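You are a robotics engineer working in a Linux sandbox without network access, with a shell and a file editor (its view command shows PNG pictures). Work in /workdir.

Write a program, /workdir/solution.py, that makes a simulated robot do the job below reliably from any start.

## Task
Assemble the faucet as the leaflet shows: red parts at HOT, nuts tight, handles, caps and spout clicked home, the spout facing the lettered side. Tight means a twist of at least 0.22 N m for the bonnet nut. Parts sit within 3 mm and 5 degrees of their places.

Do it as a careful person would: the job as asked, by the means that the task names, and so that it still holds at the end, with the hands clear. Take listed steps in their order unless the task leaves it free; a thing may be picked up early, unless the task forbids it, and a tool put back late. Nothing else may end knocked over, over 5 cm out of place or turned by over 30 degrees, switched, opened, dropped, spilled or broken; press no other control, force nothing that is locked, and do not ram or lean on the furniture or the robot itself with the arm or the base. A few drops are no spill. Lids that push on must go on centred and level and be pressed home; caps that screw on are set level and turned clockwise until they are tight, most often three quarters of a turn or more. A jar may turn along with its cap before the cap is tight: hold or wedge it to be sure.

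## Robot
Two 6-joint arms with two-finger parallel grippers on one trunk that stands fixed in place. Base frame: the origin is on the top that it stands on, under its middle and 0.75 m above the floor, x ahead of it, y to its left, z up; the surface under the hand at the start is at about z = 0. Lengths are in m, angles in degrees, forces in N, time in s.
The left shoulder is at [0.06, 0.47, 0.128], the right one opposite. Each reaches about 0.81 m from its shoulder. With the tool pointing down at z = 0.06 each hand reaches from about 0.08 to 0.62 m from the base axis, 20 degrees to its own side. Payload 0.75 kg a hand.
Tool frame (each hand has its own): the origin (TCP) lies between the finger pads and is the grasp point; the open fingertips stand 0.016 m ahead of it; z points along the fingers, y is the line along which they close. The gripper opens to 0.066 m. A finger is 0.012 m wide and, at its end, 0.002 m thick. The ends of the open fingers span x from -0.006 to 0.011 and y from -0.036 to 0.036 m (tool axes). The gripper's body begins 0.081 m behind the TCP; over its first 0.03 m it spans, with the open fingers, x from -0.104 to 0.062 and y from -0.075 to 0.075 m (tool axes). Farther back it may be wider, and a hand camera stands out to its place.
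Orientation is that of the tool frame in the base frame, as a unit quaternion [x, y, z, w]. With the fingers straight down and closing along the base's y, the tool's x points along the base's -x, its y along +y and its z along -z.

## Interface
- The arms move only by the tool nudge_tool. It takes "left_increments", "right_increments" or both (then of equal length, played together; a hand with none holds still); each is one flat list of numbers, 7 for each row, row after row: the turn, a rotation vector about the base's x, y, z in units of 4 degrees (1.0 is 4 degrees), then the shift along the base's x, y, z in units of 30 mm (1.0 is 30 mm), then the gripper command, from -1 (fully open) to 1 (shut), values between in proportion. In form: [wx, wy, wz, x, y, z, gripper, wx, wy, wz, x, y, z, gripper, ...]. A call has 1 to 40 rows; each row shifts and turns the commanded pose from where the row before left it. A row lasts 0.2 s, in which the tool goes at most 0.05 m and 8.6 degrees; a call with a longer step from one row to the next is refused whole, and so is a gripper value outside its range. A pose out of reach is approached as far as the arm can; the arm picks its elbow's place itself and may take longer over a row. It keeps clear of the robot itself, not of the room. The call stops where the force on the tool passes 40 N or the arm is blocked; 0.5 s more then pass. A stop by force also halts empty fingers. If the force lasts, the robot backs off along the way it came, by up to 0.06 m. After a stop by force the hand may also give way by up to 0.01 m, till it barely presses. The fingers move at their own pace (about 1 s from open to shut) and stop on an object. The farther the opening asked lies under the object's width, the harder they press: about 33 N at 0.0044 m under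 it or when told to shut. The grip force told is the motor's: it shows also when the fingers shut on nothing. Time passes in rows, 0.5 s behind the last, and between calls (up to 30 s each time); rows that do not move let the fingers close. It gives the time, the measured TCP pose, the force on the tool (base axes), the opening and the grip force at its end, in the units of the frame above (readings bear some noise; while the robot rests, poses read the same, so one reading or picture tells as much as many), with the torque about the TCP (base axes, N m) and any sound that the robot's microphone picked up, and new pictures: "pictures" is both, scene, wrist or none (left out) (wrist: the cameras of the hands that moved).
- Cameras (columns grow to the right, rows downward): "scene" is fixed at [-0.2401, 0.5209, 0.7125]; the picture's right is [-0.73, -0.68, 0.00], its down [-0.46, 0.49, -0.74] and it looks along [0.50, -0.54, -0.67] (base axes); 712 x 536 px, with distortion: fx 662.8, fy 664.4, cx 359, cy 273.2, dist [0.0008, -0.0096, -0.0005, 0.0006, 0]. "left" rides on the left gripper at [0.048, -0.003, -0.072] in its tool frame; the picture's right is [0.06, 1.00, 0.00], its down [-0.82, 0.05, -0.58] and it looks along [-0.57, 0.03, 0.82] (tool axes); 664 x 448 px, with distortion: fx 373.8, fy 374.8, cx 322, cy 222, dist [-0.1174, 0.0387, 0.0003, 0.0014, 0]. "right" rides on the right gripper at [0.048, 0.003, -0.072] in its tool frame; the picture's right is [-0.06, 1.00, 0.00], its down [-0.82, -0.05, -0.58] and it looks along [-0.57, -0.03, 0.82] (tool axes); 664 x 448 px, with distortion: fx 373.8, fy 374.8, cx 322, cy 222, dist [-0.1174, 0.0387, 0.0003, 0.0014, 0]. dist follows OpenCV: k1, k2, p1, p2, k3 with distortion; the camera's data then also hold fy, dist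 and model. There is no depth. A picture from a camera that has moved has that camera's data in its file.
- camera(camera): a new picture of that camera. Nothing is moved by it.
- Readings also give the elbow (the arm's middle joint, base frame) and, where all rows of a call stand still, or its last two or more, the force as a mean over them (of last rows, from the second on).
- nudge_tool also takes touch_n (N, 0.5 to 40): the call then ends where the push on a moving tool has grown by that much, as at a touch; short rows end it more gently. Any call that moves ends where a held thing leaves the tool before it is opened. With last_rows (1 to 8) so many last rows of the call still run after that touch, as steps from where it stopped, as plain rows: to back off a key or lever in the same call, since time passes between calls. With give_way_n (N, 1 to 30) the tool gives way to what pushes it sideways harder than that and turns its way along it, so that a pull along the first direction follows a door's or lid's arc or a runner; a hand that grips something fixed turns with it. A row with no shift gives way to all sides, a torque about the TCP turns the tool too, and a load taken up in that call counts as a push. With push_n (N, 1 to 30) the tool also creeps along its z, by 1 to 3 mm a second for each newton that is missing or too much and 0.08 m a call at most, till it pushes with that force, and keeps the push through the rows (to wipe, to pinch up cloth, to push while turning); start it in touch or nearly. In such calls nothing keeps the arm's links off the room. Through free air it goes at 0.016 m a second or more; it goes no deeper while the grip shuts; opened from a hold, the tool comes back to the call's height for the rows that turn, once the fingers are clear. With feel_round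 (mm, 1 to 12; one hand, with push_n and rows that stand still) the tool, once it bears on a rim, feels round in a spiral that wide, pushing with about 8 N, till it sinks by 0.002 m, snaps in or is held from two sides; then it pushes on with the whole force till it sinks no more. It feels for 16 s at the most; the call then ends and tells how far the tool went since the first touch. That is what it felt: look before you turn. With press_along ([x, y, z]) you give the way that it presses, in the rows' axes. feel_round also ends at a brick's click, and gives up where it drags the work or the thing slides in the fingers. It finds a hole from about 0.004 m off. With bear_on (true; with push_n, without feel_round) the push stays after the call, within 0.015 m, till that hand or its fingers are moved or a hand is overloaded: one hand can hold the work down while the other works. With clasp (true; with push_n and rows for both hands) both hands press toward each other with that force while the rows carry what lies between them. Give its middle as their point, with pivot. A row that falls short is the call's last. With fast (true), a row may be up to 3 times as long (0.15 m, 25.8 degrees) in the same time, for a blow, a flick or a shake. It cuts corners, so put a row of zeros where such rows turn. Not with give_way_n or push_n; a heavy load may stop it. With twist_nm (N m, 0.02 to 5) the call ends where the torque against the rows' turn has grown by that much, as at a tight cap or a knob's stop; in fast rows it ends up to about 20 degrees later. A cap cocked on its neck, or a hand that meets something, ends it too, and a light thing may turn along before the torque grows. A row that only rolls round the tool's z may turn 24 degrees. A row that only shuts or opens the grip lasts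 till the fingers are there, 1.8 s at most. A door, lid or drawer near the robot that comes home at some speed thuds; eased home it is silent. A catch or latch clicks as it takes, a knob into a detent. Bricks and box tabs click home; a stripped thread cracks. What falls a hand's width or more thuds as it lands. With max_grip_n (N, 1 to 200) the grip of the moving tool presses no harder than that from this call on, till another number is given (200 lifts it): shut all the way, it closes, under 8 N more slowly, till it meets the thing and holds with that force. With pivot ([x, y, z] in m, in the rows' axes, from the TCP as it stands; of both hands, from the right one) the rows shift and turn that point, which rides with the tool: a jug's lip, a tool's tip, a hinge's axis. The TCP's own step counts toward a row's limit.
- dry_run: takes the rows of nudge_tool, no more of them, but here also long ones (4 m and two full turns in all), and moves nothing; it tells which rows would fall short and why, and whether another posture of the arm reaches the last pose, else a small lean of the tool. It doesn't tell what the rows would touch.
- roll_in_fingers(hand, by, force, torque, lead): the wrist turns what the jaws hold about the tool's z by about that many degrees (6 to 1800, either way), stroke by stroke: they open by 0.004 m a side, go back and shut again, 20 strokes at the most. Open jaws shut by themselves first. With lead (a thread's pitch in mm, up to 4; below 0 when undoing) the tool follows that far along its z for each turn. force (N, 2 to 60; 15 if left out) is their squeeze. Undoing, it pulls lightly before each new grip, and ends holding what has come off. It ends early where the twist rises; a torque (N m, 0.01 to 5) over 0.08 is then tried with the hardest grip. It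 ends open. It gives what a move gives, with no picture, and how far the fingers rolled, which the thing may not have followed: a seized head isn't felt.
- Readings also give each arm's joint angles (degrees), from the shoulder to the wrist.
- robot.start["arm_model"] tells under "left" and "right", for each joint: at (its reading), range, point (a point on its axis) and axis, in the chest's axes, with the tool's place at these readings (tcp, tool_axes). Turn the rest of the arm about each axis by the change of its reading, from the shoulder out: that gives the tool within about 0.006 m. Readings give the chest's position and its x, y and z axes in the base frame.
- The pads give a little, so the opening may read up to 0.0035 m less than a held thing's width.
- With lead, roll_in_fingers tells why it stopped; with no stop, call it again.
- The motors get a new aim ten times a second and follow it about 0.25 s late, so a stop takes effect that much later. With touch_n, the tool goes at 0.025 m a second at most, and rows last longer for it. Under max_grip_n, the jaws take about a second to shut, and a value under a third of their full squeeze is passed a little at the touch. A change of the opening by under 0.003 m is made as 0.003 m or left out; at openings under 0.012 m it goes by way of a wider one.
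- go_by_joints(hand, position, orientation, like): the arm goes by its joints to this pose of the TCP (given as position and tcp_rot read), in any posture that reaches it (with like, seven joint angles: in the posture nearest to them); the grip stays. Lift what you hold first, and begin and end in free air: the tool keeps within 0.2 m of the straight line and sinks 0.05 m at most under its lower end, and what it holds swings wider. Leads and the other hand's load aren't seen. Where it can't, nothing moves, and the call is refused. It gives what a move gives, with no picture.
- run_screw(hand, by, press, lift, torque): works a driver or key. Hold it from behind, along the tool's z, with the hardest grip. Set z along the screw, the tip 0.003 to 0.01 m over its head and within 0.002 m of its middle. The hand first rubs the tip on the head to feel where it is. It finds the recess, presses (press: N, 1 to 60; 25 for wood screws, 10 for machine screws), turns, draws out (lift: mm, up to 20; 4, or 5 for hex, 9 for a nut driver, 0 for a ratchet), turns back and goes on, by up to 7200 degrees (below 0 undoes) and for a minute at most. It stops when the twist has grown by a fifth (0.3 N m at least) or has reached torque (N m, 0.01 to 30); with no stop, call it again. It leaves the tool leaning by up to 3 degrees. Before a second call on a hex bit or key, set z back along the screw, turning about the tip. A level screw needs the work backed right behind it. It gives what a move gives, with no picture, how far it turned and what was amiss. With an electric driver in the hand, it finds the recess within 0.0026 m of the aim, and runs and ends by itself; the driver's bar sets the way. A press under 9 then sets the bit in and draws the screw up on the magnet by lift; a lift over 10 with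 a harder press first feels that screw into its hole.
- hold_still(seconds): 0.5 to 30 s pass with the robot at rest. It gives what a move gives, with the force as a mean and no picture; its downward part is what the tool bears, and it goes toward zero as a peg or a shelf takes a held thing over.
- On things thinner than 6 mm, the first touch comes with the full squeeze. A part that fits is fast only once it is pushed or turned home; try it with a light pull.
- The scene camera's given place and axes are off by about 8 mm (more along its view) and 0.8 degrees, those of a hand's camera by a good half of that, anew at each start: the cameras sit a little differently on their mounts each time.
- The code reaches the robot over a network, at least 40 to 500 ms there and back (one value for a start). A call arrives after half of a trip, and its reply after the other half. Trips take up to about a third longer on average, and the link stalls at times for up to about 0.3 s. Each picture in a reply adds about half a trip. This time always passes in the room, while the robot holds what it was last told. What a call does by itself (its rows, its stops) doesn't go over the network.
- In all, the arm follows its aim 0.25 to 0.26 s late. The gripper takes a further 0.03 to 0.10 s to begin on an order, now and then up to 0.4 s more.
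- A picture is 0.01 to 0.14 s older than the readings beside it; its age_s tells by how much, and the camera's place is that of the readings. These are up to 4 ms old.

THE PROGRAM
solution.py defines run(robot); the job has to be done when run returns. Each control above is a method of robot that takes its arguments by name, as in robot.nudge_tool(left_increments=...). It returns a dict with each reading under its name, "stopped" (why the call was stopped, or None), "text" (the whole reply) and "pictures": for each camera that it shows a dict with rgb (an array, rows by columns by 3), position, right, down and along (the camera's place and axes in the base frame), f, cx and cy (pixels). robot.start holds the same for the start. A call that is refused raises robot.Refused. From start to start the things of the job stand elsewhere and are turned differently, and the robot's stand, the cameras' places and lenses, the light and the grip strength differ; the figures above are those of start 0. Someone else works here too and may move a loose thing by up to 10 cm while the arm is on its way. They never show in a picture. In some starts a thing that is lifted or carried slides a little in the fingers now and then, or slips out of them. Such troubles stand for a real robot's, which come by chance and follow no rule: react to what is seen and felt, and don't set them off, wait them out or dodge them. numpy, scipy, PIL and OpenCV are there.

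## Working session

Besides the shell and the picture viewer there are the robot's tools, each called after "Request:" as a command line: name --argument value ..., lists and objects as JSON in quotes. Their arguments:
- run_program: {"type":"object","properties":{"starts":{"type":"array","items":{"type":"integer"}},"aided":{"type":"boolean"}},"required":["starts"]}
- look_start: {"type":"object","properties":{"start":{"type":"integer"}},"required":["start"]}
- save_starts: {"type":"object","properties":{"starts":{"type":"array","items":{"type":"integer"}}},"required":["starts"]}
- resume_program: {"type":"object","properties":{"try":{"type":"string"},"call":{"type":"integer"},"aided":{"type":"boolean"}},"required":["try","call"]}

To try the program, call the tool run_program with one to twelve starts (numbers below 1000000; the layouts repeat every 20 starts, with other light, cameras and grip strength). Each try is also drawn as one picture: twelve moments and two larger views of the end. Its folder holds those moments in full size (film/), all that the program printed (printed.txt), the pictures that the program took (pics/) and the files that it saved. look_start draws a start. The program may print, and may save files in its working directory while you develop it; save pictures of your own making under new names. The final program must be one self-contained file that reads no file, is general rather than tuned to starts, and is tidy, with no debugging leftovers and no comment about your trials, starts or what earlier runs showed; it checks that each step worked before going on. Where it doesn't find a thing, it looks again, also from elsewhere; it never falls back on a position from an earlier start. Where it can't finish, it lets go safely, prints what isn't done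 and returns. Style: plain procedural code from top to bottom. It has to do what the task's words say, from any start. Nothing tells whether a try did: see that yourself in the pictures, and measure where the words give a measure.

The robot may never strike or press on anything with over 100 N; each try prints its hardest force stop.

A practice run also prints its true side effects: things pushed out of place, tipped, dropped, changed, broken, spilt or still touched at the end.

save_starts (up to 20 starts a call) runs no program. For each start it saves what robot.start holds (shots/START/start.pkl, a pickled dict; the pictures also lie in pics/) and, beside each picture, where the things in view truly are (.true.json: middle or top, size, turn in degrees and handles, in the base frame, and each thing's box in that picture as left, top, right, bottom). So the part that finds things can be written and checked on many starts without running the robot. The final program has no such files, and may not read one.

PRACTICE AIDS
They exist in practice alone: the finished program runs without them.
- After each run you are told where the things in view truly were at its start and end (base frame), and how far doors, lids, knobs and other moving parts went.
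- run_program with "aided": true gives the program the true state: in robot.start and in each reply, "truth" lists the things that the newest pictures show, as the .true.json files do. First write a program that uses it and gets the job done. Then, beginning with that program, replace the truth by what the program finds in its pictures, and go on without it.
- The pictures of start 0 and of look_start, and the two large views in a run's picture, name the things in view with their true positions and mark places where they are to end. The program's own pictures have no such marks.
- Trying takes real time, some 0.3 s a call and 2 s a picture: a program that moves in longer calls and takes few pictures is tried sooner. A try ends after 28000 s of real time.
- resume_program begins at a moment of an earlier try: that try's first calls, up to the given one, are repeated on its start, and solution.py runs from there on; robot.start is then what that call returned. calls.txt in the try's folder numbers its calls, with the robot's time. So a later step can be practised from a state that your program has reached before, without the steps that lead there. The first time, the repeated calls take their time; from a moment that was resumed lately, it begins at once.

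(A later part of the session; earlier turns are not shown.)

```bash
cd /workdir && cat src/40_body.py src/45_parts.py
```

```text
# ---------------------------------------------------------------- the faucet body and the calibration

BLOCK = np.array([55.0, 140.0, 41.8]) * MM  # half width, half length, height
PLATE = 56.5 * MM
BOSS = {"hot": np.array([0, 101.7, 75.7]) * MM, "middle": np.array([0, 0, 80.0]) * MM,
        "cold": np.array([0, -101.7, 75.7]) * MM}  # the middle of each mouth, in the body's frame
LABEL = np.array([[-51.0, 71.6], [-31.8, 71.6], [-31.8, 131.8], [-51.0, 131.8]]) * MM
ARM_DOUBT = np.r_[np.radians([1.5, 0.8, 0.8, 4.0, 2.0, 2.0]), [4 * MM] * 3, np.radians([0.45] * 3)]


def body_edges(eye):
    """Edges of the body that show from this point, both in the body's frame."""
    always, far, near = [], [], []
    for side, colour in ((1, (0, -0.8, 0.6)), (-1, (0, 0, 1))):
        corners = np.c_[LABEL * [1, side], [BLOCK[2]] * 4]
        for a, b in zip(corners, np.roll(corners, -1, 0)):
            count = int(np.linalg.norm(b - a) / (3.5 * MM))
            always.append(line_edge(a, b, count, unit(a + b - 2 * corners.mean(0)), colour))
        x, y, z = (BLOCK - 0.5 * MM) * [side, side, 1]
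        far.append(line_edge((x, -0.13, z), (x, 0.13, z), 40, (side, 0, 0), (0.8, -0.6, 0)))
        far.append(line_edge((-0.048, y, z), (0.048, y, z), 16, (0, side, 0), (0.8, -0.6, 0)))
        x = side * 27.5 * MM
        far.append(line_edge((x, -0.075, PLATE), (x, 0.075, PLATE), 30, (side, 0, 0), (0, 0.7, 0.7)))
    for name, mouth in BOSS.items():
        outer, bore, lip, depth = np.array((13.93, 9.3, 10.43, 1.4) if name == "middle" else (14.35, 10.39, 11.35, 1.2)) * MM
        if not any(part.boss == name for part in S.parts):
            far.append(ring_edge(mouth, outer, 32, (0, 0, -1)))
            far.append(ring_edge(mouth - depth * UP, bore, 32, (0.7, 0, 0.7)))
            near.append(ring_edge(mouth, lip, 32, (0.7, 0, 0.7)))
    edges = np.concatenate(always)
    for group, side in ((far, -1), (near, 1)):
        for edge in group:
            edges = np.r_[edges, edge[side * (unit(eye - edge[:, :3]) * edge[:, 6:9]).sum(1) > 0.03]]
    return edges


def match_body(view, body, reach):
    """Body edges found in the view, with their points in the body's frame."""
    edges = body_edges(apply(inverse(body), view.camera[:3, 3]))
    match = match_edges(view, carried(body, edges), reach)
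    match.points = apply(inverse(body), match.points)
    return match


def match_fingers(view, reach):
    """Finger edges found in the view, with their points in the tool's frame."""
    edges = []
    for side in (1, -1):
        tip, corner, inner, outer_tip, outer = (FINGER + [0, view.width / 2, 0]) * [1, side, 1]
        edges += [line_edge(tip + 0.15 * (corner - tip), corner + 0.15 * (tip - corner), 8, (0, -side, 0), (1, 0, 0)),
                  line_edge(tip + 0.05 * (inner - tip), inner, 24, (0, -side, 0), (1, 0, 0)),
                  line_edge(outer_tip + 0.05 * (outer - outer_tip), outer, 24, (0.8, 0.6 * side, 0.3), (1, 0, 0))]
    match = match_edges(view, carried(view.tool, np.concatenate(edges)), reach, masked=False)
    match.points = apply(inverse(view.tool), match.points)
    return match


def label_guess(view):
    """A rough pose of the body from the HOT and COLD labels in a view; None if neither shows whole."""
    a, b = view.lab[..., 1], view.lab[..., 2]
    found = []
    for side, mask in ((1, (a > 26) & (a > 1.15 * b)), (-1, b < -14)):
        mask = cv2.morphologyEx(mask.astype(np.uint8), cv2.MORPH_CLOSE, np.ones((3, 3), np.uint8))
        for contour in cv2.findContours(mask, cv2.RETR_EXTERNAL, cv2.CHAIN_APPROX_NONE)[0]:
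            if cv2.contourArea(contour) < 200:
                continue
            outline = (on_level(view, contour[:, 0], BLOCK[2])[:, :2] / MM).astype(np.float32)
            centre, (short, long), yaw = cv2.minAreaRect(outline)
            if short > long:
                short, long, yaw = long, short, yaw + 90
            filled = cv2.contourArea(cv2.convexHull(outline)) / (short * long + 1e-9)
            if 52 < long < 72 and 15 < short < 25 and filled > 0.88:
                found.append((side, np.array(centre) * MM, wrapped(yaw, 180)))
    if not found:
        return None
    R = spin(UP, np.median([yaw for _, _, yaw in found]))
    origins = [centre - R[:2, :2] @ (LABEL.mean(0) * [1, side]) for side, centre, _ in found]
    return pose([*np.median(origins, 0), 0.0], R)


def fit_body(view, body, reaches, doubt=(0.02, 0.02, 0.02, 0.1, 0.1, 0.1)):
    """Fit the body to one view; gives the last match, its good share and the pose."""
    start, doubt = body, np.array(doubt)
    for reach in reaches:
        match = match_body(view, body, reach)
        for _ in range(4):
            points = apply(body, match.points)
            r, g, w = misfit(view, match, points, max(0.6, reach / 5))
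            J = np.c_[g, np.cross(points - body[:3, 3], g)]
            step = np.linalg.solve(J.T * w @ J + np.diag(doubt ** -2), J.T * w @ r + difference(start, body) / doubt ** 2)
            body = nudged(body, -step)
    return match, (np.abs(r) < 1.0).sum() / max(match.tried, 1), body


def adjust():
    """Solve for joint offsets, camera mounts and the body's place from all edges matched so far."""
    for scale in (30, 10, 4, 2, 1, 0.7, 0.7):
        H, g = np.zeros((27, 27)), np.zeros(27)
        for k, hand in enumerate(HANDS):
            own = slice(12 * k, 12 * k + 12)
            H[own, own] += np.diag(ARM_DOUBT ** -2)
            g[own] += S.arm[hand].error / ARM_DOUBT ** 2
        H[24:, 24:] += np.eye(3)
        for view in S.calibration:
            first = 12 * HANDS.index(view.hand)
            tool, joints, axes = forward(view.hand, view.q + S.arm[view.hand].error[:6])
            view.camera = tool @ camera_mount(view.hand)
            for match, frame in ((view.body, S.body), (view.fingers, tool)):
                if match is None:
                    continue
                points = apply(frame, match.points)
                r, d, w = misfit(view, match, points, scale)
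                J = np.zeros((len(r), 27))
                lever = np.cross(points - view.camera[:3, 3], d)
                J[:, first + 6:first + 12] = -np.c_[d @ view.camera[:3, :3], lever @ view.camera[:3, :3]]
                if frame is S.body:
                    J[:, first:first + 6] = -(np.cross(axes[:, None], points[None] - joints[:, None]) * d).sum(2).T
                    J[:, 24:] = np.c_[d[:, :2], np.cross(points - frame[:3, 3], d)[:, 2]]
                H += 0.2 * J.T * w @ J
                g += 0.2 * J.T * w @ r
        step = -np.linalg.solve(H, g)
        for k, hand in enumerate(HANDS):
            S.arm[hand].error += step[12 * k:12 * k + 12]
        S.body = nudged(S.body, np.r_[step[24:26], 0, 0, 0, step[26]])


def calibrate_fingers(view):
    """Place the hand's camera on its mount from the outline of the empty fingers."""
    view.body = None
    S.calibration.append(view)
    for reach in (45, 30, 15, 8, 4):
        view.fingers = match_fingers(view, reach)
        adjust()
        place_camera(view)


def calibrate_body(view):
    """Add a view of the body to the calibration if its edges can be matched."""
    guesses = [guess for guess in (label_guess(view), S.body if S.body_seen else None) if guess is not None]
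    fits = [fit_body(view, guess, (14, 10, 7, 5, 3, 3)) + (guess,) for guess in guesses]
    if not fits:
        return False
    match, share, _, guess = max(fits, key=lambda fit: fit[1])
    if share < 0.6 or len(match.points) < 70:
        return False
    if not S.body_seen:
        S.body, S.body_seen = guess, True
    view.body, view.fingers = match, match_fingers(view, 4)
    S.calibration.append(view)
    adjust()
    return True


def refine_calibration():
    """Match all calibration views anew from the joint solution and solve again."""
    for reach in (5, 3):
        for view in S.calibration:
            place_camera(view)
            view.fingers = match_fingers(view, reach)
            if view.body is not None:
                view.body = match_body(view, S.body, reach)
        adjust()


# ---------------------------------------------------------------- the parts

# A part's frame has its origin in the middle of its foot and z along its axis. Sizes are in mm.
TINT = {"red": (0, -0.95, -0.25), "blue": (0.1, 0, 1), "brass": (0, 0, -1), "chrome": ANY}
KNOB = [(4, 10), (3.7, 17), (6.1, 23.6), (5.9, 25.8), (2.9, 27.8)]
KNOB_HEIGHT = 12.3
SHAPES = {  # turned pieces: material, then (radius, height) from the foot up; a third number marks a crease
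    "valve": [("paint", [(8.9, 0), (9.9, 0.9), (9.9, 21.8), (6.7, 21.8), (6.7, 35.8), (5.9, 36.6)]),
              ("brass", [(3.7, 36.6), (3.7, 53.1), (3.1, 53.8)])],
    "nut": [("brass", [(18.7, 0), (18.7, 15.3), (18.2, 16, 1)])],
    "bell": [("chrome", [(24.6, 0), (24.5, 2), (23.6, 3.5), (23.4, 23), (22.2, 26.8), (12.9, 35, 1)])],
    "sleeve": [("chrome", [(21.2, 0), (21.4, 3, 1), (20.2, 4), (20.2, 23, 1), (19.5, 24)])],
    "handle": [("chrome", [(10, 0), (10.2, 20.4, 1)]), ("brass", [(4.7, 20.4), (4.7, 25.2), (4, 26)])],
    "cap": [("paint", [(10.3, 0), (10.2, 10.6), (7.9, 12.4), (4, 13.7)])],
    "spout": [("chrome", [(18, 21.5), (18, 27, 1), (14, 31, 1), (8, 31), (8, 131)])]}
HOLES = {"nut": [(7.3, 16), (14.5, 0)], "bell": [(7.5, 35), (22, 0)], "sleeve": [(14.3, 24), (14.5, 0)],
         "cap": [(5.6, 0)]}  # radius and height of the dark openings
STACKS = {"valve": [(10, 0, 22), (6.7, 22, 37), (4, 37, 54)], "nut": [(19, 0, 16)], "bell": [(24.5, 0, 35)],
          "sleeve": [(21, 0, 24)], "handle": [(28, 0, 18.5), (5, 18.5, 26)], "cap": [(10.5, 0, 14)], "spout": [(18, 0, 31)]}
SPOUT = [50.0, 131.0, 119.0, 8.0]
AERATOR = [(10.5, 103.5), (10.5, 119.5)]


def spout_line():
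    bend, top, outlet, _ = SPOUT
    a = np.radians(np.arange(0, 181, 15))
    return np.r_[[[0, 0, 0]], np.c_[bend - bend * np.cos(a), 0 * a, top + bend * np.sin(a)], [[2 * bend, 0, outlet]]] * MM


def new_part(kind, T, colour=None):
    return SimpleNamespace(kind=kind, colour=colour, pose=T, boss=None, hand=None)


def turned(T, material, profile, ends=True):
    """A solid of revolution about the z of pose T, with sample points on its rims and flanks."""
    rz = np.array([vertex[:2] for vertex in profile], float) * MM
    along = unit(np.diff(np.r_[[[0, rz[0, 1]]], rz, [[0, rz[-1, 1]]]], axis=0))
    normals = np.c_[along[:, 1], -along[:, 0]]
    rims, flanks = [np.zeros((0, 11))], [np.zeros((0, 5))]
    for i, (r, z) in enumerate(rz):
        (r1, z1), (r2, z2) = normals[i], normals[i + 1]
        if r1 * z2 - z1 * r2 > 0 and ends:
            a = np.linspace(0, 2 * np.pi, int(10 + 1.7 * r / MM), endpoint=False)
            rims.append(np.c_[np.cos(a), np.sin(a), np.tile([r, z, r1, z1, r2, z2, len(profile[i]) > 2, i, 0], (len(a), 1))])
        if i and z - rz[i - 1, 1] > 1.5 * MM:
            count = int(np.ceil(np.linalg.norm(rz[i] - rz[i - 1]) / (3.5 * MM)))
            share = (np.arange(count)[:, None] + 0.5) / count
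            flanks.append(np.c_[rz[i - 1] + share * (rz[i] - rz[i - 1]), np.tile(normals[i], (count, 1)), i - 1 + share])
    return SimpleNamespace(pose=T, back=inverse(T), material=material, rz=rz,
                           rims=np.concatenate(rims), flanks=np.concatenate(flanks))


def build_shapes():
    """The turned pieces of each kind of part."""
    shapes = {kind: [turned(np.eye(4), *piece) for piece in pieces] for kind, pieces in SHAPES.items()}
    for yaw in range(0, 360, 90):
        T = pose(KNOB_HEIGHT * MM * UP, spin(UP, yaw) @ spin([0, 1, 0], 90))
        shapes["handle"].append(turned(T, "chrome", KNOB))
    shapes["spout"].append(turned(pose([2 * SPOUT[0] * MM, 0, 0]), "chrome", AERATOR))
    line = spout_line()[1:]
    for a, b in zip(line, line[1:]):
        profile = [(SPOUT[3], 0), (SPOUT[3], np.linalg.norm(b - a) / MM)]
        shapes["spout"].append(turned(pose(a, swing(UP, b - a)), "chrome", profile, ends=False))
    return shapes


def piece_edges(piece, eye, colour):
    """Outline and creases of a turned piece as seen from the eye, all in the piece's frame."""
    c, s, r, z, r1, z1, r2, z2, crease = piece.rims.T[:9]
    out, up = c * eye[0] + s * eye[1] - r, eye[2] - z
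    first, second = r1 * out + z1 * up > 0, r2 * out + z2 * up > 0
    rims = np.c_[r * c, r * s, z, -s, c, 0 * c, (r1 + r2) * c, (r1 + r2) * s, z1 + z2, np.outer(first != second, colour)]
    edges = [rims[(first != second) | (first & (crease > 0))]]
    r, z, nr, nz = piece.flanks.T[:4]
    cosine = (r - nz * (eye[2] - z) / nr) / (np.hypot(eye[0], eye[1]) + 1e-9)
    r, z, nr, nz, cosine = (x[np.abs(cosine) < 0.95] for x in (r, z, nr, nz, cosine))
    for side in (1, -1):
        a = np.arctan2(eye[1], eye[0]) + side * np.arccos(cosine)
        c, s = np.cos(a), np.sin(a)
        edges.append(np.c_[r * c, r * s, z, -nz * c, -nz * s, nr, nr * c, nr * s, nz, np.tile(colour, (len(r), 1))])
    return np.concatenate(edges)


def part_edges(kind, colour, eye):
    """The edges of a part that show from the eye, both in the part's frame."""
    edges = []
    for piece in S.shapes[kind]:
        tint = TINT[colour if piece.material == "paint" else piece.material]
        edges.append(carried(piece.pose, piece_edges(piece, apply(piece.back, eye), tint)))
    for radius, height in HOLES.get(kind, []):
        if unit(eye - height * MM * UP)[2] * (1 if height else -1) > 0.2:
            edges.append(ring_edge(height * MM * UP, radius * MM, int(10 + 1.7 * radius), (0.8, 0, 0)))
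    edges = np.concatenate(edges)
    rays = edges[:, None, :3] + unit(eye - edges[:, :3])[:, None] * (np.geomspace(1.5, 45, 14) * MM)[:, None]
    hidden = np.zeros(len(edges), bool)
    for piece in S.shapes[kind][:6]:
        x, y, z = apply(piece.back, rays).T
        hidden |= (np.hypot(x, y) < np.interp(z, piece.rz[:, 1], piece.rz[:, 0], 0, 0) - 0.3 * MM).any(0)
    return edges[~hidden]


def match_part(view, part, reach):
    """The part's edges found in the view, with their points in the part's frame."""
    back = inverse(part.pose)
    edges = part_edges(part.kind, part.colour, apply(back, view.camera[:3, 3]))
    match = match_edges(view, carried(part.pose, edges), reach)
    match.points = apply(back, match.points)
    return match


def fit_part(part, views, reaches, doubt):
    """Move the part onto its edges in the views; doubt is how far it may shift and turn, in base axes."""
    start, stiffness = part.pose, np.asarray(doubt, float) ** -2
    for reach in reaches:
        matches = [match_part(view, part, reach) for view in views]
        for _ in range(3):
            H, g = np.diag(stiffness), stiffness * difference(start, part.pose)
            good = 0
            for view, match in zip(views, matches):
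                points = apply(part.pose, match.points)
                r, d, w = misfit(view, match, points, max(0.7, reach / 4))
                J = np.c_[d, np.cross(points - part.pose[:3, 3], d)]
                H, g, good = H + 0.3 * J.T * w @ J, g + 0.3 * J.T * w @ r, good + (match.weight * (np.abs(r) < 1)).sum()
            part.pose = nudged(part.pose, -np.linalg.solve(H, g))
    tried = sum(match.tried for match in matches)
    part.evidence = good - 0.35 * tried
    return good / max(tried, 1)
```

```bash
cd /workdir && cat src/50_paths.py src/55_calib.py src/60_find.py
```

```text
# ---------------------------------------------------------------- clearance and routes

FINGER_BALLS = np.array([[-2, 1, 13, 3], [7, 1, 13, 3], [-3, 3, 4, 4], [3, 3, 4, 4], [9, 3, 4, 4], [-6, 6, -7, 7],
                         [11, 6, -7, 7], [-10, 11, -22, 10], [14, 11, -22, 10], [-13, 16, -40, 13],
                         [16, 16, -40, 13], [1, 16, -58, 18]]) * MM  # x, y beyond the pad, z, radius
PALM_BALLS = np.array([[x, y, -82, 19] for x in (-13, 9) for y in (-61, -37, -12, 12, 37, 61)]
                      + [[x, y, z, 21] for x, z in ((-97, -112), (-75, -118)) for y in (-9, 9)]
                      + [[50, 0, -78, 15], [-45, 0, -115, 24], [-12, 0, -112, 28], [0, 0, -150, 40],
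                         [0, 0, -195, 38]]) * MM


def solid(T, half, corner=0.0):
    """A box with these half sizes whose upright corners are rounded."""
    return np.r_[T[:3, :3].ravel(), T[:3, 3], half, corner]


def rod(a, b, radius):
    a, b = np.asarray(a, float), np.asarray(b, float)
    return solid(pose((a + b) / 2, swing(UP, b - a)), [radius, radius, np.linalg.norm(b - a) / 2], radius)


def gaps(solids, balls):
    """Distance of each ball from the nearest solid."""
    R, corner = solids[:, :9].reshape(-1, 3, 3), solids[:, 15]
    local = np.abs(balls[:, :3] @ R - solids[:, None, 9:12] @ R) - solids[:, None, 12:15]
    x, y, z = local[..., 0] + corner[:, None], local[..., 1] + corner[:, None], local[..., 2]
    flat = np.hypot(np.maximum(x, 0), np.maximum(y, 0)) + np.minimum(np.maximum(x, y), 0) - corner[:, None]
    return (np.hypot(np.maximum(flat, 0), np.maximum(z, 0)) + np.minimum(np.maximum(flat, z), 0)).min(0) - balls[:, 3]


def part_solids(part):
    solids = [rod(*apply(part.pose, np.outer([low, high], UP) * MM), radius * MM) for radius, low, high in STACKS[part.kind]]
    if part.kind == "spout":
        line = apply(part.pose, spout_line())
        solids += [rod(a, b, 11 * MM) for a, b in zip(line, line[1:])]
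    return solids


def part_balls(kind):
    if kind == "spout":
        line = spout_line()
        return np.array([[*p, 0.015] for a, b in zip(line, line[1:]) for p in np.linspace(a, b, 5)])
    return np.array([[0, 0, (low + high) / 2, np.hypot(radius, (high - low) / 2)] for radius, low, high in STACKS[kind]]) * MM


def obstacles(hand=None, without=()):
    """Solids for all that stands on the table, and for the other arm if a hand is named."""
    solids = [solid(S.body @ pose(BLOCK[2] / 2 * UP), BLOCK * [1, 1, 0.5]),
              solid(S.body @ pose(PLATE / 2 * UP), [0.029, 0.132, PLATE / 2], 0.027),
              rod([0, 0, 0], [0, 0, 0.09], 0.05), rod([0, 0, 0], [0, 0, 0.6], 0.03)]
    solids += [rod(*apply(S.body, [mouth * [1, 1, 0], mouth]), 0.0145) for mouth in BOSS.values()]
    for name, arm in S.arm.items():
        foot = arm.points[0] * [1, 1, 0]
        solids += [rod(foot, foot + 0.02 * UP, 0.105), rod(foot, foot + 0.15 * UP, 0.1)]
        if hand not in (None, name):
            T, joints, _ = forward(name, arm.q + arm.error[:6])
            solids += [rod(joints[1], joints[2], 0.05), rod(joints[2], joints[4], 0.05),
                       solid(T @ pose([-0.025, 0, -0.11]), [0.095, 0.08, 0.13], 0.04)]
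    for part in S.parts:
        if part.hand is None and not any(part is other for other in without):
            solids += part_solids(part)
    return np.array(solids + S.scenery)


def hand_balls(opening):
    fingers = FINGER_BALLS + [0, opening / 2, 0, 0]
    return np.r_[fingers, fingers * [1, -1, 1, 1], PALM_BALLS]


def moved_balls(T, balls):
    return np.c_[apply(T, balls[:, :3]), balls[:, 3]]


def elbow_room(hand, q):
    """How much farther the elbow may lean out behind its shoulder, where a wall may be."""
    arm = S.arm[hand]
    return 0.075 - SIDE[hand] * (forward(hand, q)[1][2, 1] - arm.points[1, 1])


def clearance(hand, path, solids):
    """The least distance of the arm, and of what it holds, from the solids and the table along a path."""
    arm = S.arm[hand]
    own = hand_balls(max(arm.width, 0.0))
    if arm.held is not None:
        own = np.r_[own, moved_balls(arm.grip, part_balls(arm.held.kind))]
    least = np.inf
    for q in path:
        T, joints, _ = forward(hand, q + arm.error[:6])
        balls = np.r_[moved_balls(T, own), np.c_[np.linspace(joints[2], joints[4], 7), [0.045] * 7]]
        least = min(least, gaps(solids, balls).min(), (balls[:, 2] - balls[:, 3]).min() - 0.008, elbow_room(hand, q) + 0.02)
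    return least


def raised(hand, q, height):
    """Joint readings with the tool lifted to this height, drawn in as far as the reach requires."""
    T = tool_pose(hand, q)
    if height < T[2, 3] + 0.01:
        return q
    T = shifted(T, (height - T[2, 3]) * UP)
    out = T[:3, 3] - 0.2 * T[:3, 2] - S.arm[hand].points[1]
    excess = np.hypot(*out[:2]) - np.sqrt(max(0.585 ** 2 - out[2] ** 2, 0.01))
    high = posture(hand, shifted(T, -max(excess, 0.0) * unit(out * [1, 1, 0])))
    return q if high is None or np.abs(high - q).max() > np.pi / 2 else high


def route(hand, goal):
    """A path of joint readings to the goal that keeps clear of everything; None if there is none."""
    arm, solids = S.arm[hand], obstacles(hand)
    wanted = min(0.025, clearance(hand, [arm.q, goal], solids) - 0.002)
    best, most = None, min(wanted, 0.006) - 1e-6
    far = np.linalg.norm(tool_pose(hand)[:2, 3] - tool_pose(hand, goal)[:2, 3]) > 0.09
    for height in (0.0, 0.1, 0.14, 0.18, 0.22, 0.26, 0.3)[int(far):]:
        first, last = raised(hand, arm.q, height), raised(hand, goal, height)
        for stops in ([first, last], [first, rest_posture(hand), last])[:1 + (height > 0.25)]:
            path = []
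            for a, b in zip([arm.q] + stops, stops + [goal]):
                if np.abs(a - b).max() > 1e-6:
                    path += swept(hand, a, b) + [b]
            room = clearance(hand, path, solids)
            if room >= wanted:
                return path[:-1]
            if room > most:
                best, most = path[:-1], room
    return best


def travel(hand, T, **options):
    """Bring the tool to T through free air."""
    goal = posture(hand, T)
    path = None if goal is None else route(hand, goal)
    if path is None:
        raise Trouble("the %s arm has no free way" % hand)
    reply = play(hand, path, **options) if path else S.reply
    if path and reply["stopped"]:
        raise Trouble("the %s arm was stopped: %s" % (hand, reply["stopped"]))
    return reply


def rest_pose(hand):
    return pose([0.33, 0.35 * SIDE[hand], 0.3], facing(0))


def rest_posture(hand):
    return posture(hand, rest_pose(hand))


def park(hand):
    if np.linalg.norm(tool_pose(hand)[:3, 3] - rest_pose(hand)[:3, 3]) > 0.04:
        travel(hand, rest_pose(hand))


def view_pose(hand, target, yaw, pitch, distance, off=20.0):
    """Tool pose from which the camera sees the target that far away, off degrees from the fingers' line."""
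    R = facing(yaw, pitch)
    return pose(target - R @ (S.arm[hand].mount[:3, 3] + distance * spin([0, -1, 0], off)[:, 2]), R)


def free_posture(hand, T, solids, room=0.02):
    """Joint readings for T if the arm has that much room there, else None."""
    q = posture(hand, T)
    return q if q is not None and clearance(hand, [q], solids) >= room else None


def look_at(hand, target, yaw, distance, pitch=0.0, turns=(0, 25, -25, 50, -50)):
    """A picture of the target from about this direction; None if the arm has no room for one."""
    solids = obstacles(hand)
    for turn in turns:
        for lean in (0, 10, -10, 20, -20, 30, -30, 40):
            T = view_pose(hand, target, yaw + turn, pitch + lean, distance)
            if free_posture(hand, T, solids, 0.015) is not None:
                travel(hand, T)
                return look(hand)
    return None


# ---------------------------------------------------------------- getting to know the robot and the table

def calibrate():
    """Find the body and work out each arm's joint offsets and camera mount from views of it."""
    for hand in HANDS:
        park(hand)
    for hand in HANDS:
        calibrate_fingers(look(hand))
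        for x, y in ((0.25, 0.07), (0.33, 0.07), (0.18, 0.07), (0.25, 0.2), (0.35, 0.2)):
            T = view_pose(hand, np.array([x, y * SIDE[hand], 0.04]), 0, 0, 0.29, 14)
            if posture(hand, T) is not None:
                travel(hand, T)
                if calibrate_body(look(hand)):
                    break
        else:
            raise Trouble("the %s camera does not find the faucet body" % hand)
        S.scenery = [solid(S.body @ pose([x, y, 0.1]), half) for x, y, half in (
            (0, 0.4, [0.4, 0.2, 0.1]), (0, -0.4, [0.4, 0.2, 0.1]), (0.38, 0, [0.2, 0.4, 0.17]))]
        for yaw, pitch, distance in ((-60, -15, 0.21), (-35, 15, 0.18), (35, 15, 0.18), (60, -15, 0.21), (-140, 0, 0.2)):
            for along, lean in ((0.07, 0), (0.1, 0), (0.1, 10), (0.1, -10)):
                T = view_pose(hand, apply(S.body, [-0.01, along * SIDE[hand], 0.05]), yaw * SIDE[hand], pitch + lean, distance)
                if free_posture(hand, T, obstacles(hand), 0.01) is not None:
                    travel(hand, T)
                    calibrate_body(look(hand))
                    break
        park(hand)
    refine_calibration()


def begin(robot):
    S.robot = robot
    S.arm = {hand: load_arm(robot.start, hand) for hand in HANDS}
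    S.calibration, S.body, S.body_seen = [], pose([0.3, 0, 0]), False
    S.shapes, S.last_seen = build_shapes(), None
    S.parts, S.scenery = [], [solid(pose([0.5, 0, 0.1]), [0.4, 0.7, 0.1])]
    take_readings(robot.start)


# ---------------------------------------------------------------- finding things on the table

BOARD = np.array([0.13, 0.12, 0.004])  # half sizes of a parts board
HOLDER = np.array([0.0895, 0.072, 0.0])  # where the spout stands on the trim board
MIDDLE = {"valve": 18, "nut": 8, "bell": 17, "sleeve": 12, "handle": 13, "cap": 6, "spout": 26}  # mm up each part's axis
USUAL = {"valve": 0.57, "nut": 0.68, "bell": 0.42, "sleeve": 0.45, "handle": 0.38, "cap": 0.72, "spout": 0.35}  # score of a true fit
SURE = {"valve": 0.35, "nut": 0.4, "bell": 0.35, "sleeve": 0.35, "handle": 0.3, "cap": 0.4, "spout": 0.3}  # least share of edges from near by
KIT = ([(kind, colour) for kind in ("valve", "cap") for colour in ("red", "blue")]
       + 2 * [("nut", None), ("bell", None), ("handle", None)] + [("sleeve", None), ("spout", None)])
COMPASS = [(np.cos(a), np.sin(a)) for a in np.arange(16) * np.pi / 8]
LEAFLET = (0.21, 0.277, 17.0)  # half width, length up its face, lean


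def square_grid(reach, step):
    ticks = np.arange(-reach, reach + step / 2, step)
    return np.array([[x, y, 0.0] for x in ticks for y in ticks])


def scan(views, outline, poses, offsets, gap):
    """Slide an outline, in each of its poses, over the views; gives (score, pose) pairs, the best first."""
    results = []
    for T in poses:
        total, count, size = np.zeros(len(offsets)), np.zeros(len(offsets)), 1
        for view in views:
            edges = carried(T, outline(apply(inverse(T), view.camera[:3, 3])))
            pixels, step = project(view, edges[:, None, :3] + offsets), gap * edge_pixels(view, edges)[1][:, None]
            across, along = (sample(view.lab, pixels + d) - sample(view.lab, pixels - d) for d in (step, step[..., ::-1] * [-1, 1]))
            colour, seen, size = edges[:, None, 9:], in_sight(view, pixels), len(edges)
            strength = np.where(colour.any(2), (across * colour).sum(2), np.linalg.norm(across, axis=2))
            total += (np.clip((strength - np.linalg.norm(along, axis=2)) / 8, 0, 1) * seen).sum(0)
            count += seen.sum(0)
        score = total / (count + 0.3 * size)
        results.append((score.max(), shifted(T, offsets[score.argmax()])))
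    return sorted(results, key=lambda result: -result[0])


def find_outline(views, edges, guess, reach):
    """The pose of a large thing that stands within reach of the guess, and how well it fits."""
    for turn, reach, step, gap in ((24, reach, 0.008, 5), (4, 0.012, 0.002, 2)):
        poses = [guess @ pose([0, 0, 0], spin(UP, yaw)) for yaw in np.linspace(-turn, turn, 13)]
        score, guess = scan(views, lambda eye: edges, poses, square_grid(reach, step), gap)[0]
    return score, guess


def find_scenery(views):
    """Place the two boards, the spout's holder and the leaflet."""
    x, y, z = BOARD
    corners = np.array([[x, y, 2 * z], [-x, y, 2 * z], [-x, -y, 2 * z], [x, -y, 2 * z]])
    rim = np.concatenate([line_edge(a, b, 12, unit((a + b) * [1, 1, 0]), (0, 0, 0.7))
                          for a, b in zip(corners, np.roll(corners, -1, 0))])
    boards = [find_outline([view for view in views if view.hand == hand], rim,
                           S.body @ pose([0.02, 0.3 * SIDE[hand], 0]), 0.1) for hand in HANDS]
    half, length, lean = LEAFLET
    face = pose([0, 0, 0], spin([0, 1, 0], lean))
    rim = [line_edge((0, -half, 0), (0, half, 0), 24, (0, 0, -1), (-0.4, 0, 0.6))]
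    rim += [line_edge((0, side * half, 0), (0, side * half, 0.15), 12, (0, side, 0), (-0.4, 0, 0.6)) for side in (1, -1)]
    leaflet = find_outline(views, carried(face, np.concatenate(rim)), S.body @ pose([0.2, 0.02, 0]), 0.14)
    S.boards = np.array([solid(T @ pose(z * UP), BOARD) for _, T in boards])
    S.holder = boards[1][1] @ pose(HOLDER)
    S.scenery = [solid(S.holder @ pose(0.015 * UP), [0.023, 0.023, 0.015]),
                 solid(leaflet[1] @ face @ pose([0.045, 0, length / 2]), [0.05, half + 0.003, length / 2 + 0.02])]
    return min(score for score, _ in boards + [leaflet])


def oddness(view):
    """How far each pixel stands out from its surroundings: as red, as blue, and in any way."""
    packed = np.clip(view.lab * [2, 1, 1] + [0, 128, 128], 0, 255).astype(np.uint8)
    around = (cv2.medianBlur(packed, 81) - np.float32([0, 128, 128])) / np.float32([2, 1, 1])
    a, b = view.lab[..., 1], view.lab[..., 2]
    maps = np.dstack([(a - 0.5 * np.abs(b) - 10) / 12, (-b - 6) / 10, (np.linalg.norm(view.lab - around, axis=2) - 6) / 14])
    return cv2.GaussianBlur(np.clip(maps, 0, 1).astype(np.float32), (0, 0), 2.0)


def open_views(views, point, solids):
    """The views in which a point shows with nothing large in front of it, the nearest first."""
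    views = [view for view in views if in_sight(view, project(view, point + square_grid(0.008, 0.016))).all()
             and gaps(solids, np.c_[np.linspace(point, view.camera[:3, 3], 40)[3:], np.zeros(37)]).min() > 0]
    views.sort(key=lambda view: np.linalg.norm(view.camera[:3, 3] - point))
    return [view for view in views if view.hand == views[0].hand][:4]


def candidates(views, solids):
    """Places on the table that stand out in the views, each with its colour, the strongest first."""
    x, y = np.mgrid[0.02:0.66:0.004, -0.68:0.68:0.004]
    across, along, _ = np.abs(apply(inverse(S.body), np.dstack([x, y, 0 * x]))).transpose(2, 0, 1)
    points = np.dstack([x, y, 0.018 + ((across < BLOCK[0]) & (along < BLOCK[1])) * np.where(across < 0.03, PLATE, BLOCK[2])])
    total, count = np.zeros(x.shape + (3,)), np.zeros(x.shape)
    for view in views:
        pixels = project(view, points)
        distance = np.linalg.norm(points - view.camera[:3, 3], axis=2)
        ahead = (points - view.camera[:3, 3]) @ view.camera[:3, 2] > 0.6 * distance
        weight = in_sight(view, pixels) * ahead * (0.35 / np.maximum(distance, 0.3)) ** 4
        view.odd = oddness(view)
        total += sample(view.odd, pixels) * weight[..., None]
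        count += weight
    free = gaps(solids, np.c_[points.reshape(-1, 3), np.zeros(x.size)]).reshape(x.shape) > 0.004
    free &= np.hypot(x - S.arm["left"].points[1, 0], np.abs(y) - S.arm["left"].points[1, 1]) < 0.68
    found = []
    for k, (colour, blur) in enumerate((("red", 1.2), ("blue", 1.2), (None, 3.0))):
        level = cv2.GaussianBlur(total[..., k] / (count + 0.2) * free, (0, 0), blur)
        peaks = (level == cv2.dilate(level, np.ones((11, 11)))) & (level > 0.12)
        found += sorted(((level[i, j], colour, points[i, j]) for i, j in np.argwhere(peaks)), key=lambda c: -c[0])[:30]
    return found


def hull_points(kind, T):
    return np.concatenate([apply(T @ piece.pose, [[r * c, r * s, z] for r, z in piece.rz for c, s in COMPASS])
                           for piece in S.shapes[kind]])


def lowest(kind, T):
    return hull_points(kind, T)[:, 2].min()


def board_gap(points):
    """Level distance of points from the nearest board, below zero over one."""
    return gaps(S.boards * ([1] * 14 + [99, 1]), np.c_[points, np.zeros(len(points))])


def grounded(part):
    """The part's pose, with a small gap to the table or a board put down to the camera."""
    points = hull_points(part.kind, part.pose)
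    gap = (points[:, 2] - 2 * BOARD[2] * (board_gap(points) < -0.002)).min()
    return shifted(part.pose, -gap * UP) if gap < 0.009 else part.pose


def attitudes(kind, upright):
    """The ways in which a part may rest: upright, or else leaning, lying and upside down."""
    if kind == "spout":
        return [spin(UP, yaw) @ spin([1, 0, 0], roll) for yaw in range(0, 360, 10) for roll in (88, -88)]
    rolls = [spin(UP, yaw) for yaw in (range(0, 90, 15 if upright else 30) if kind == "handle" else [0])]
    tilts = [(0, 1)] if upright else [(20, 8), (40, 12), (90, 18), (160, 8), (180, 1)]
    return [spin(UP, yaw) @ spin([0, 1, 0], tilt) @ roll
            for tilt, count in tilts for yaw in np.arange(count) * 360 / count for roll in rolls]


def middle(part):
    return apply(part.pose, MIDDLE[part.kind] * MM * UP)


def overlap(view, part):
    """How much the part's place stands out and how plain its surroundings are, from 0 to 1."""
    edges = part_edges(part.kind, part.colour, apply(inverse(part.pose), view.camera[:3, 3]))
    if part.colour:
        edges = edges[(edges[:, 9:] == TINT[part.colour]).all(1)]
    hull = [cv2.convexHull(np.clip(project(view, apply(part.pose, edges[:, :3])), -2000, 2000).astype(np.int32))]
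    inside = cv2.fillPoly(np.zeros_like(view.covered), hull, 1)
    around = cv2.polylines(inside.copy(), hull, True, 1, 30) - inside
    odd, free = view.odd[..., ("red", "blue", None).index(part.colour)], view.covered == 0
    inner, outer = ((odd * mask)[free].sum() / (mask[free].sum() + 1.0) for mask in (inside, around))
    return np.sqrt(inner) * (1 - outer)


def resting(kind, point, upright):
    """Poses in which a part rests on the table with its middle over the point."""
    poses = [pose(point - R[:, 2] * MIDDLE[kind] * MM, R) for R in attitudes(kind, upright)]
    return [shifted(T, (point[2] - 0.014 - lowest(kind, T)) * UP) for T in poses]


def best_fit(kind, colour, poses, views, reaches):
    """The best of the fits from these poses; standing level and the right way up count as more likely."""
    fits = []
    for T in poses:
        part = new_part(kind, T, colour)
        part.share = fit_part(part, views, reaches, [0.01, 0.01, 0.004, 0.25, 0.25, 0.25])
        fits.append(part)
        axis = part.pose[:3, 2]
        if abs(axis[2]) > 0.75 and kind != "spout":
            centre, R = middle(part), swing(axis, np.sign(axis[2]) * UP) @ part.pose[:3, :3]
            level = new_part(kind, pose(centre - R[:, 2] * MIDDLE[kind] * MM, R), colour)
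            level.share = fit_part(level, views, reaches[-3:], [0.01, 0.01, 0.004, 1e-3, 1e-3, 0.25])
            level.evidence += 0.12 * abs(level.evidence)
            fits.append(level)
    return max(fits, key=lambda part: part.evidence * (0.7 if part.pose[2, 2] < -0.5 and kind == "sleeve" else 1))


def try_part(kind, colour, poses, views, reach):
    """The best fit of this kind of part within reach of any of the poses, with its score."""
    ranked = scan(views, lambda eye: part_edges(kind, colour, eye)[::2], poses, square_grid(reach, 0.003), 2)
    starts = ranked[:2 + min(len(poses) // 12, 3)] + [fit for fit in ranked if abs(fit[1][2, 2]) > 0.99][:2 * bool(colour)]
    part = best_fit(kind, colour, [T for _, T in starts], views, (6, 4, 3, 3, 2))
    part.score = part.share * np.mean([overlap(view, part) for view in views]) / USUAL[kind]
    return part


def taken(point):
    """Whether a known part is at this point."""
    return any(gaps(np.array(part_solids(part)), np.array([[*point, 0.0]]))[0] < 0.006 for part in S.parts)


def missing():
    """Kind and colour of each part whose place is not known."""
    kit = list(KIT)
    for part in S.parts:
        kit.remove((part.kind, part.colour))
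    return kit


def find_parts(views):
    """Add the missing parts that show in the views to the known ones."""
    solids, fits = obstacles(without=[part for part in S.parts if part.boss is None]), []
    places = [(colour, point, open_views(views, point, solids)) for _, colour, point in candidates(views, solids)]
    if ("spout", None) in missing():
        poses = [S.holder @ pose(0.009 * UP, spin(UP, yaw) @ spin([0, 1, 0], 2)) for yaw in range(0, 360, 6)]
        fits.append(try_part("spout", None, poses, [view for view in views if view.hand == "right"][-8:], 0.003))
    for colours, ways, least in ((("red", "blue"), (True, False), 0.6), ((None,), (True,), 0.65), ((None,), (False,), 0.55)):
        for colour, point, seen in [place for place in places if place[0] in colours and place[2] and not taken(place[1])][:20]:
            for kind, own in sorted(set(missing()), key=str):
                if own == colour and (kind, ways) != ("spout", (True,)):
                    poses = [T for upright in ways for T in resting(kind, point, upright)]
                    fits.append(try_part(kind, colour, poses, seen, 0.027 if kind in ("bell", "spout") else 0.015))
        for part in sorted(fits, key=lambda part: -part.score):
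            if part.score > least and (part.kind, part.colour) in missing() and not taken(middle(part)):
                S.parts.append(part)
    return fits
```

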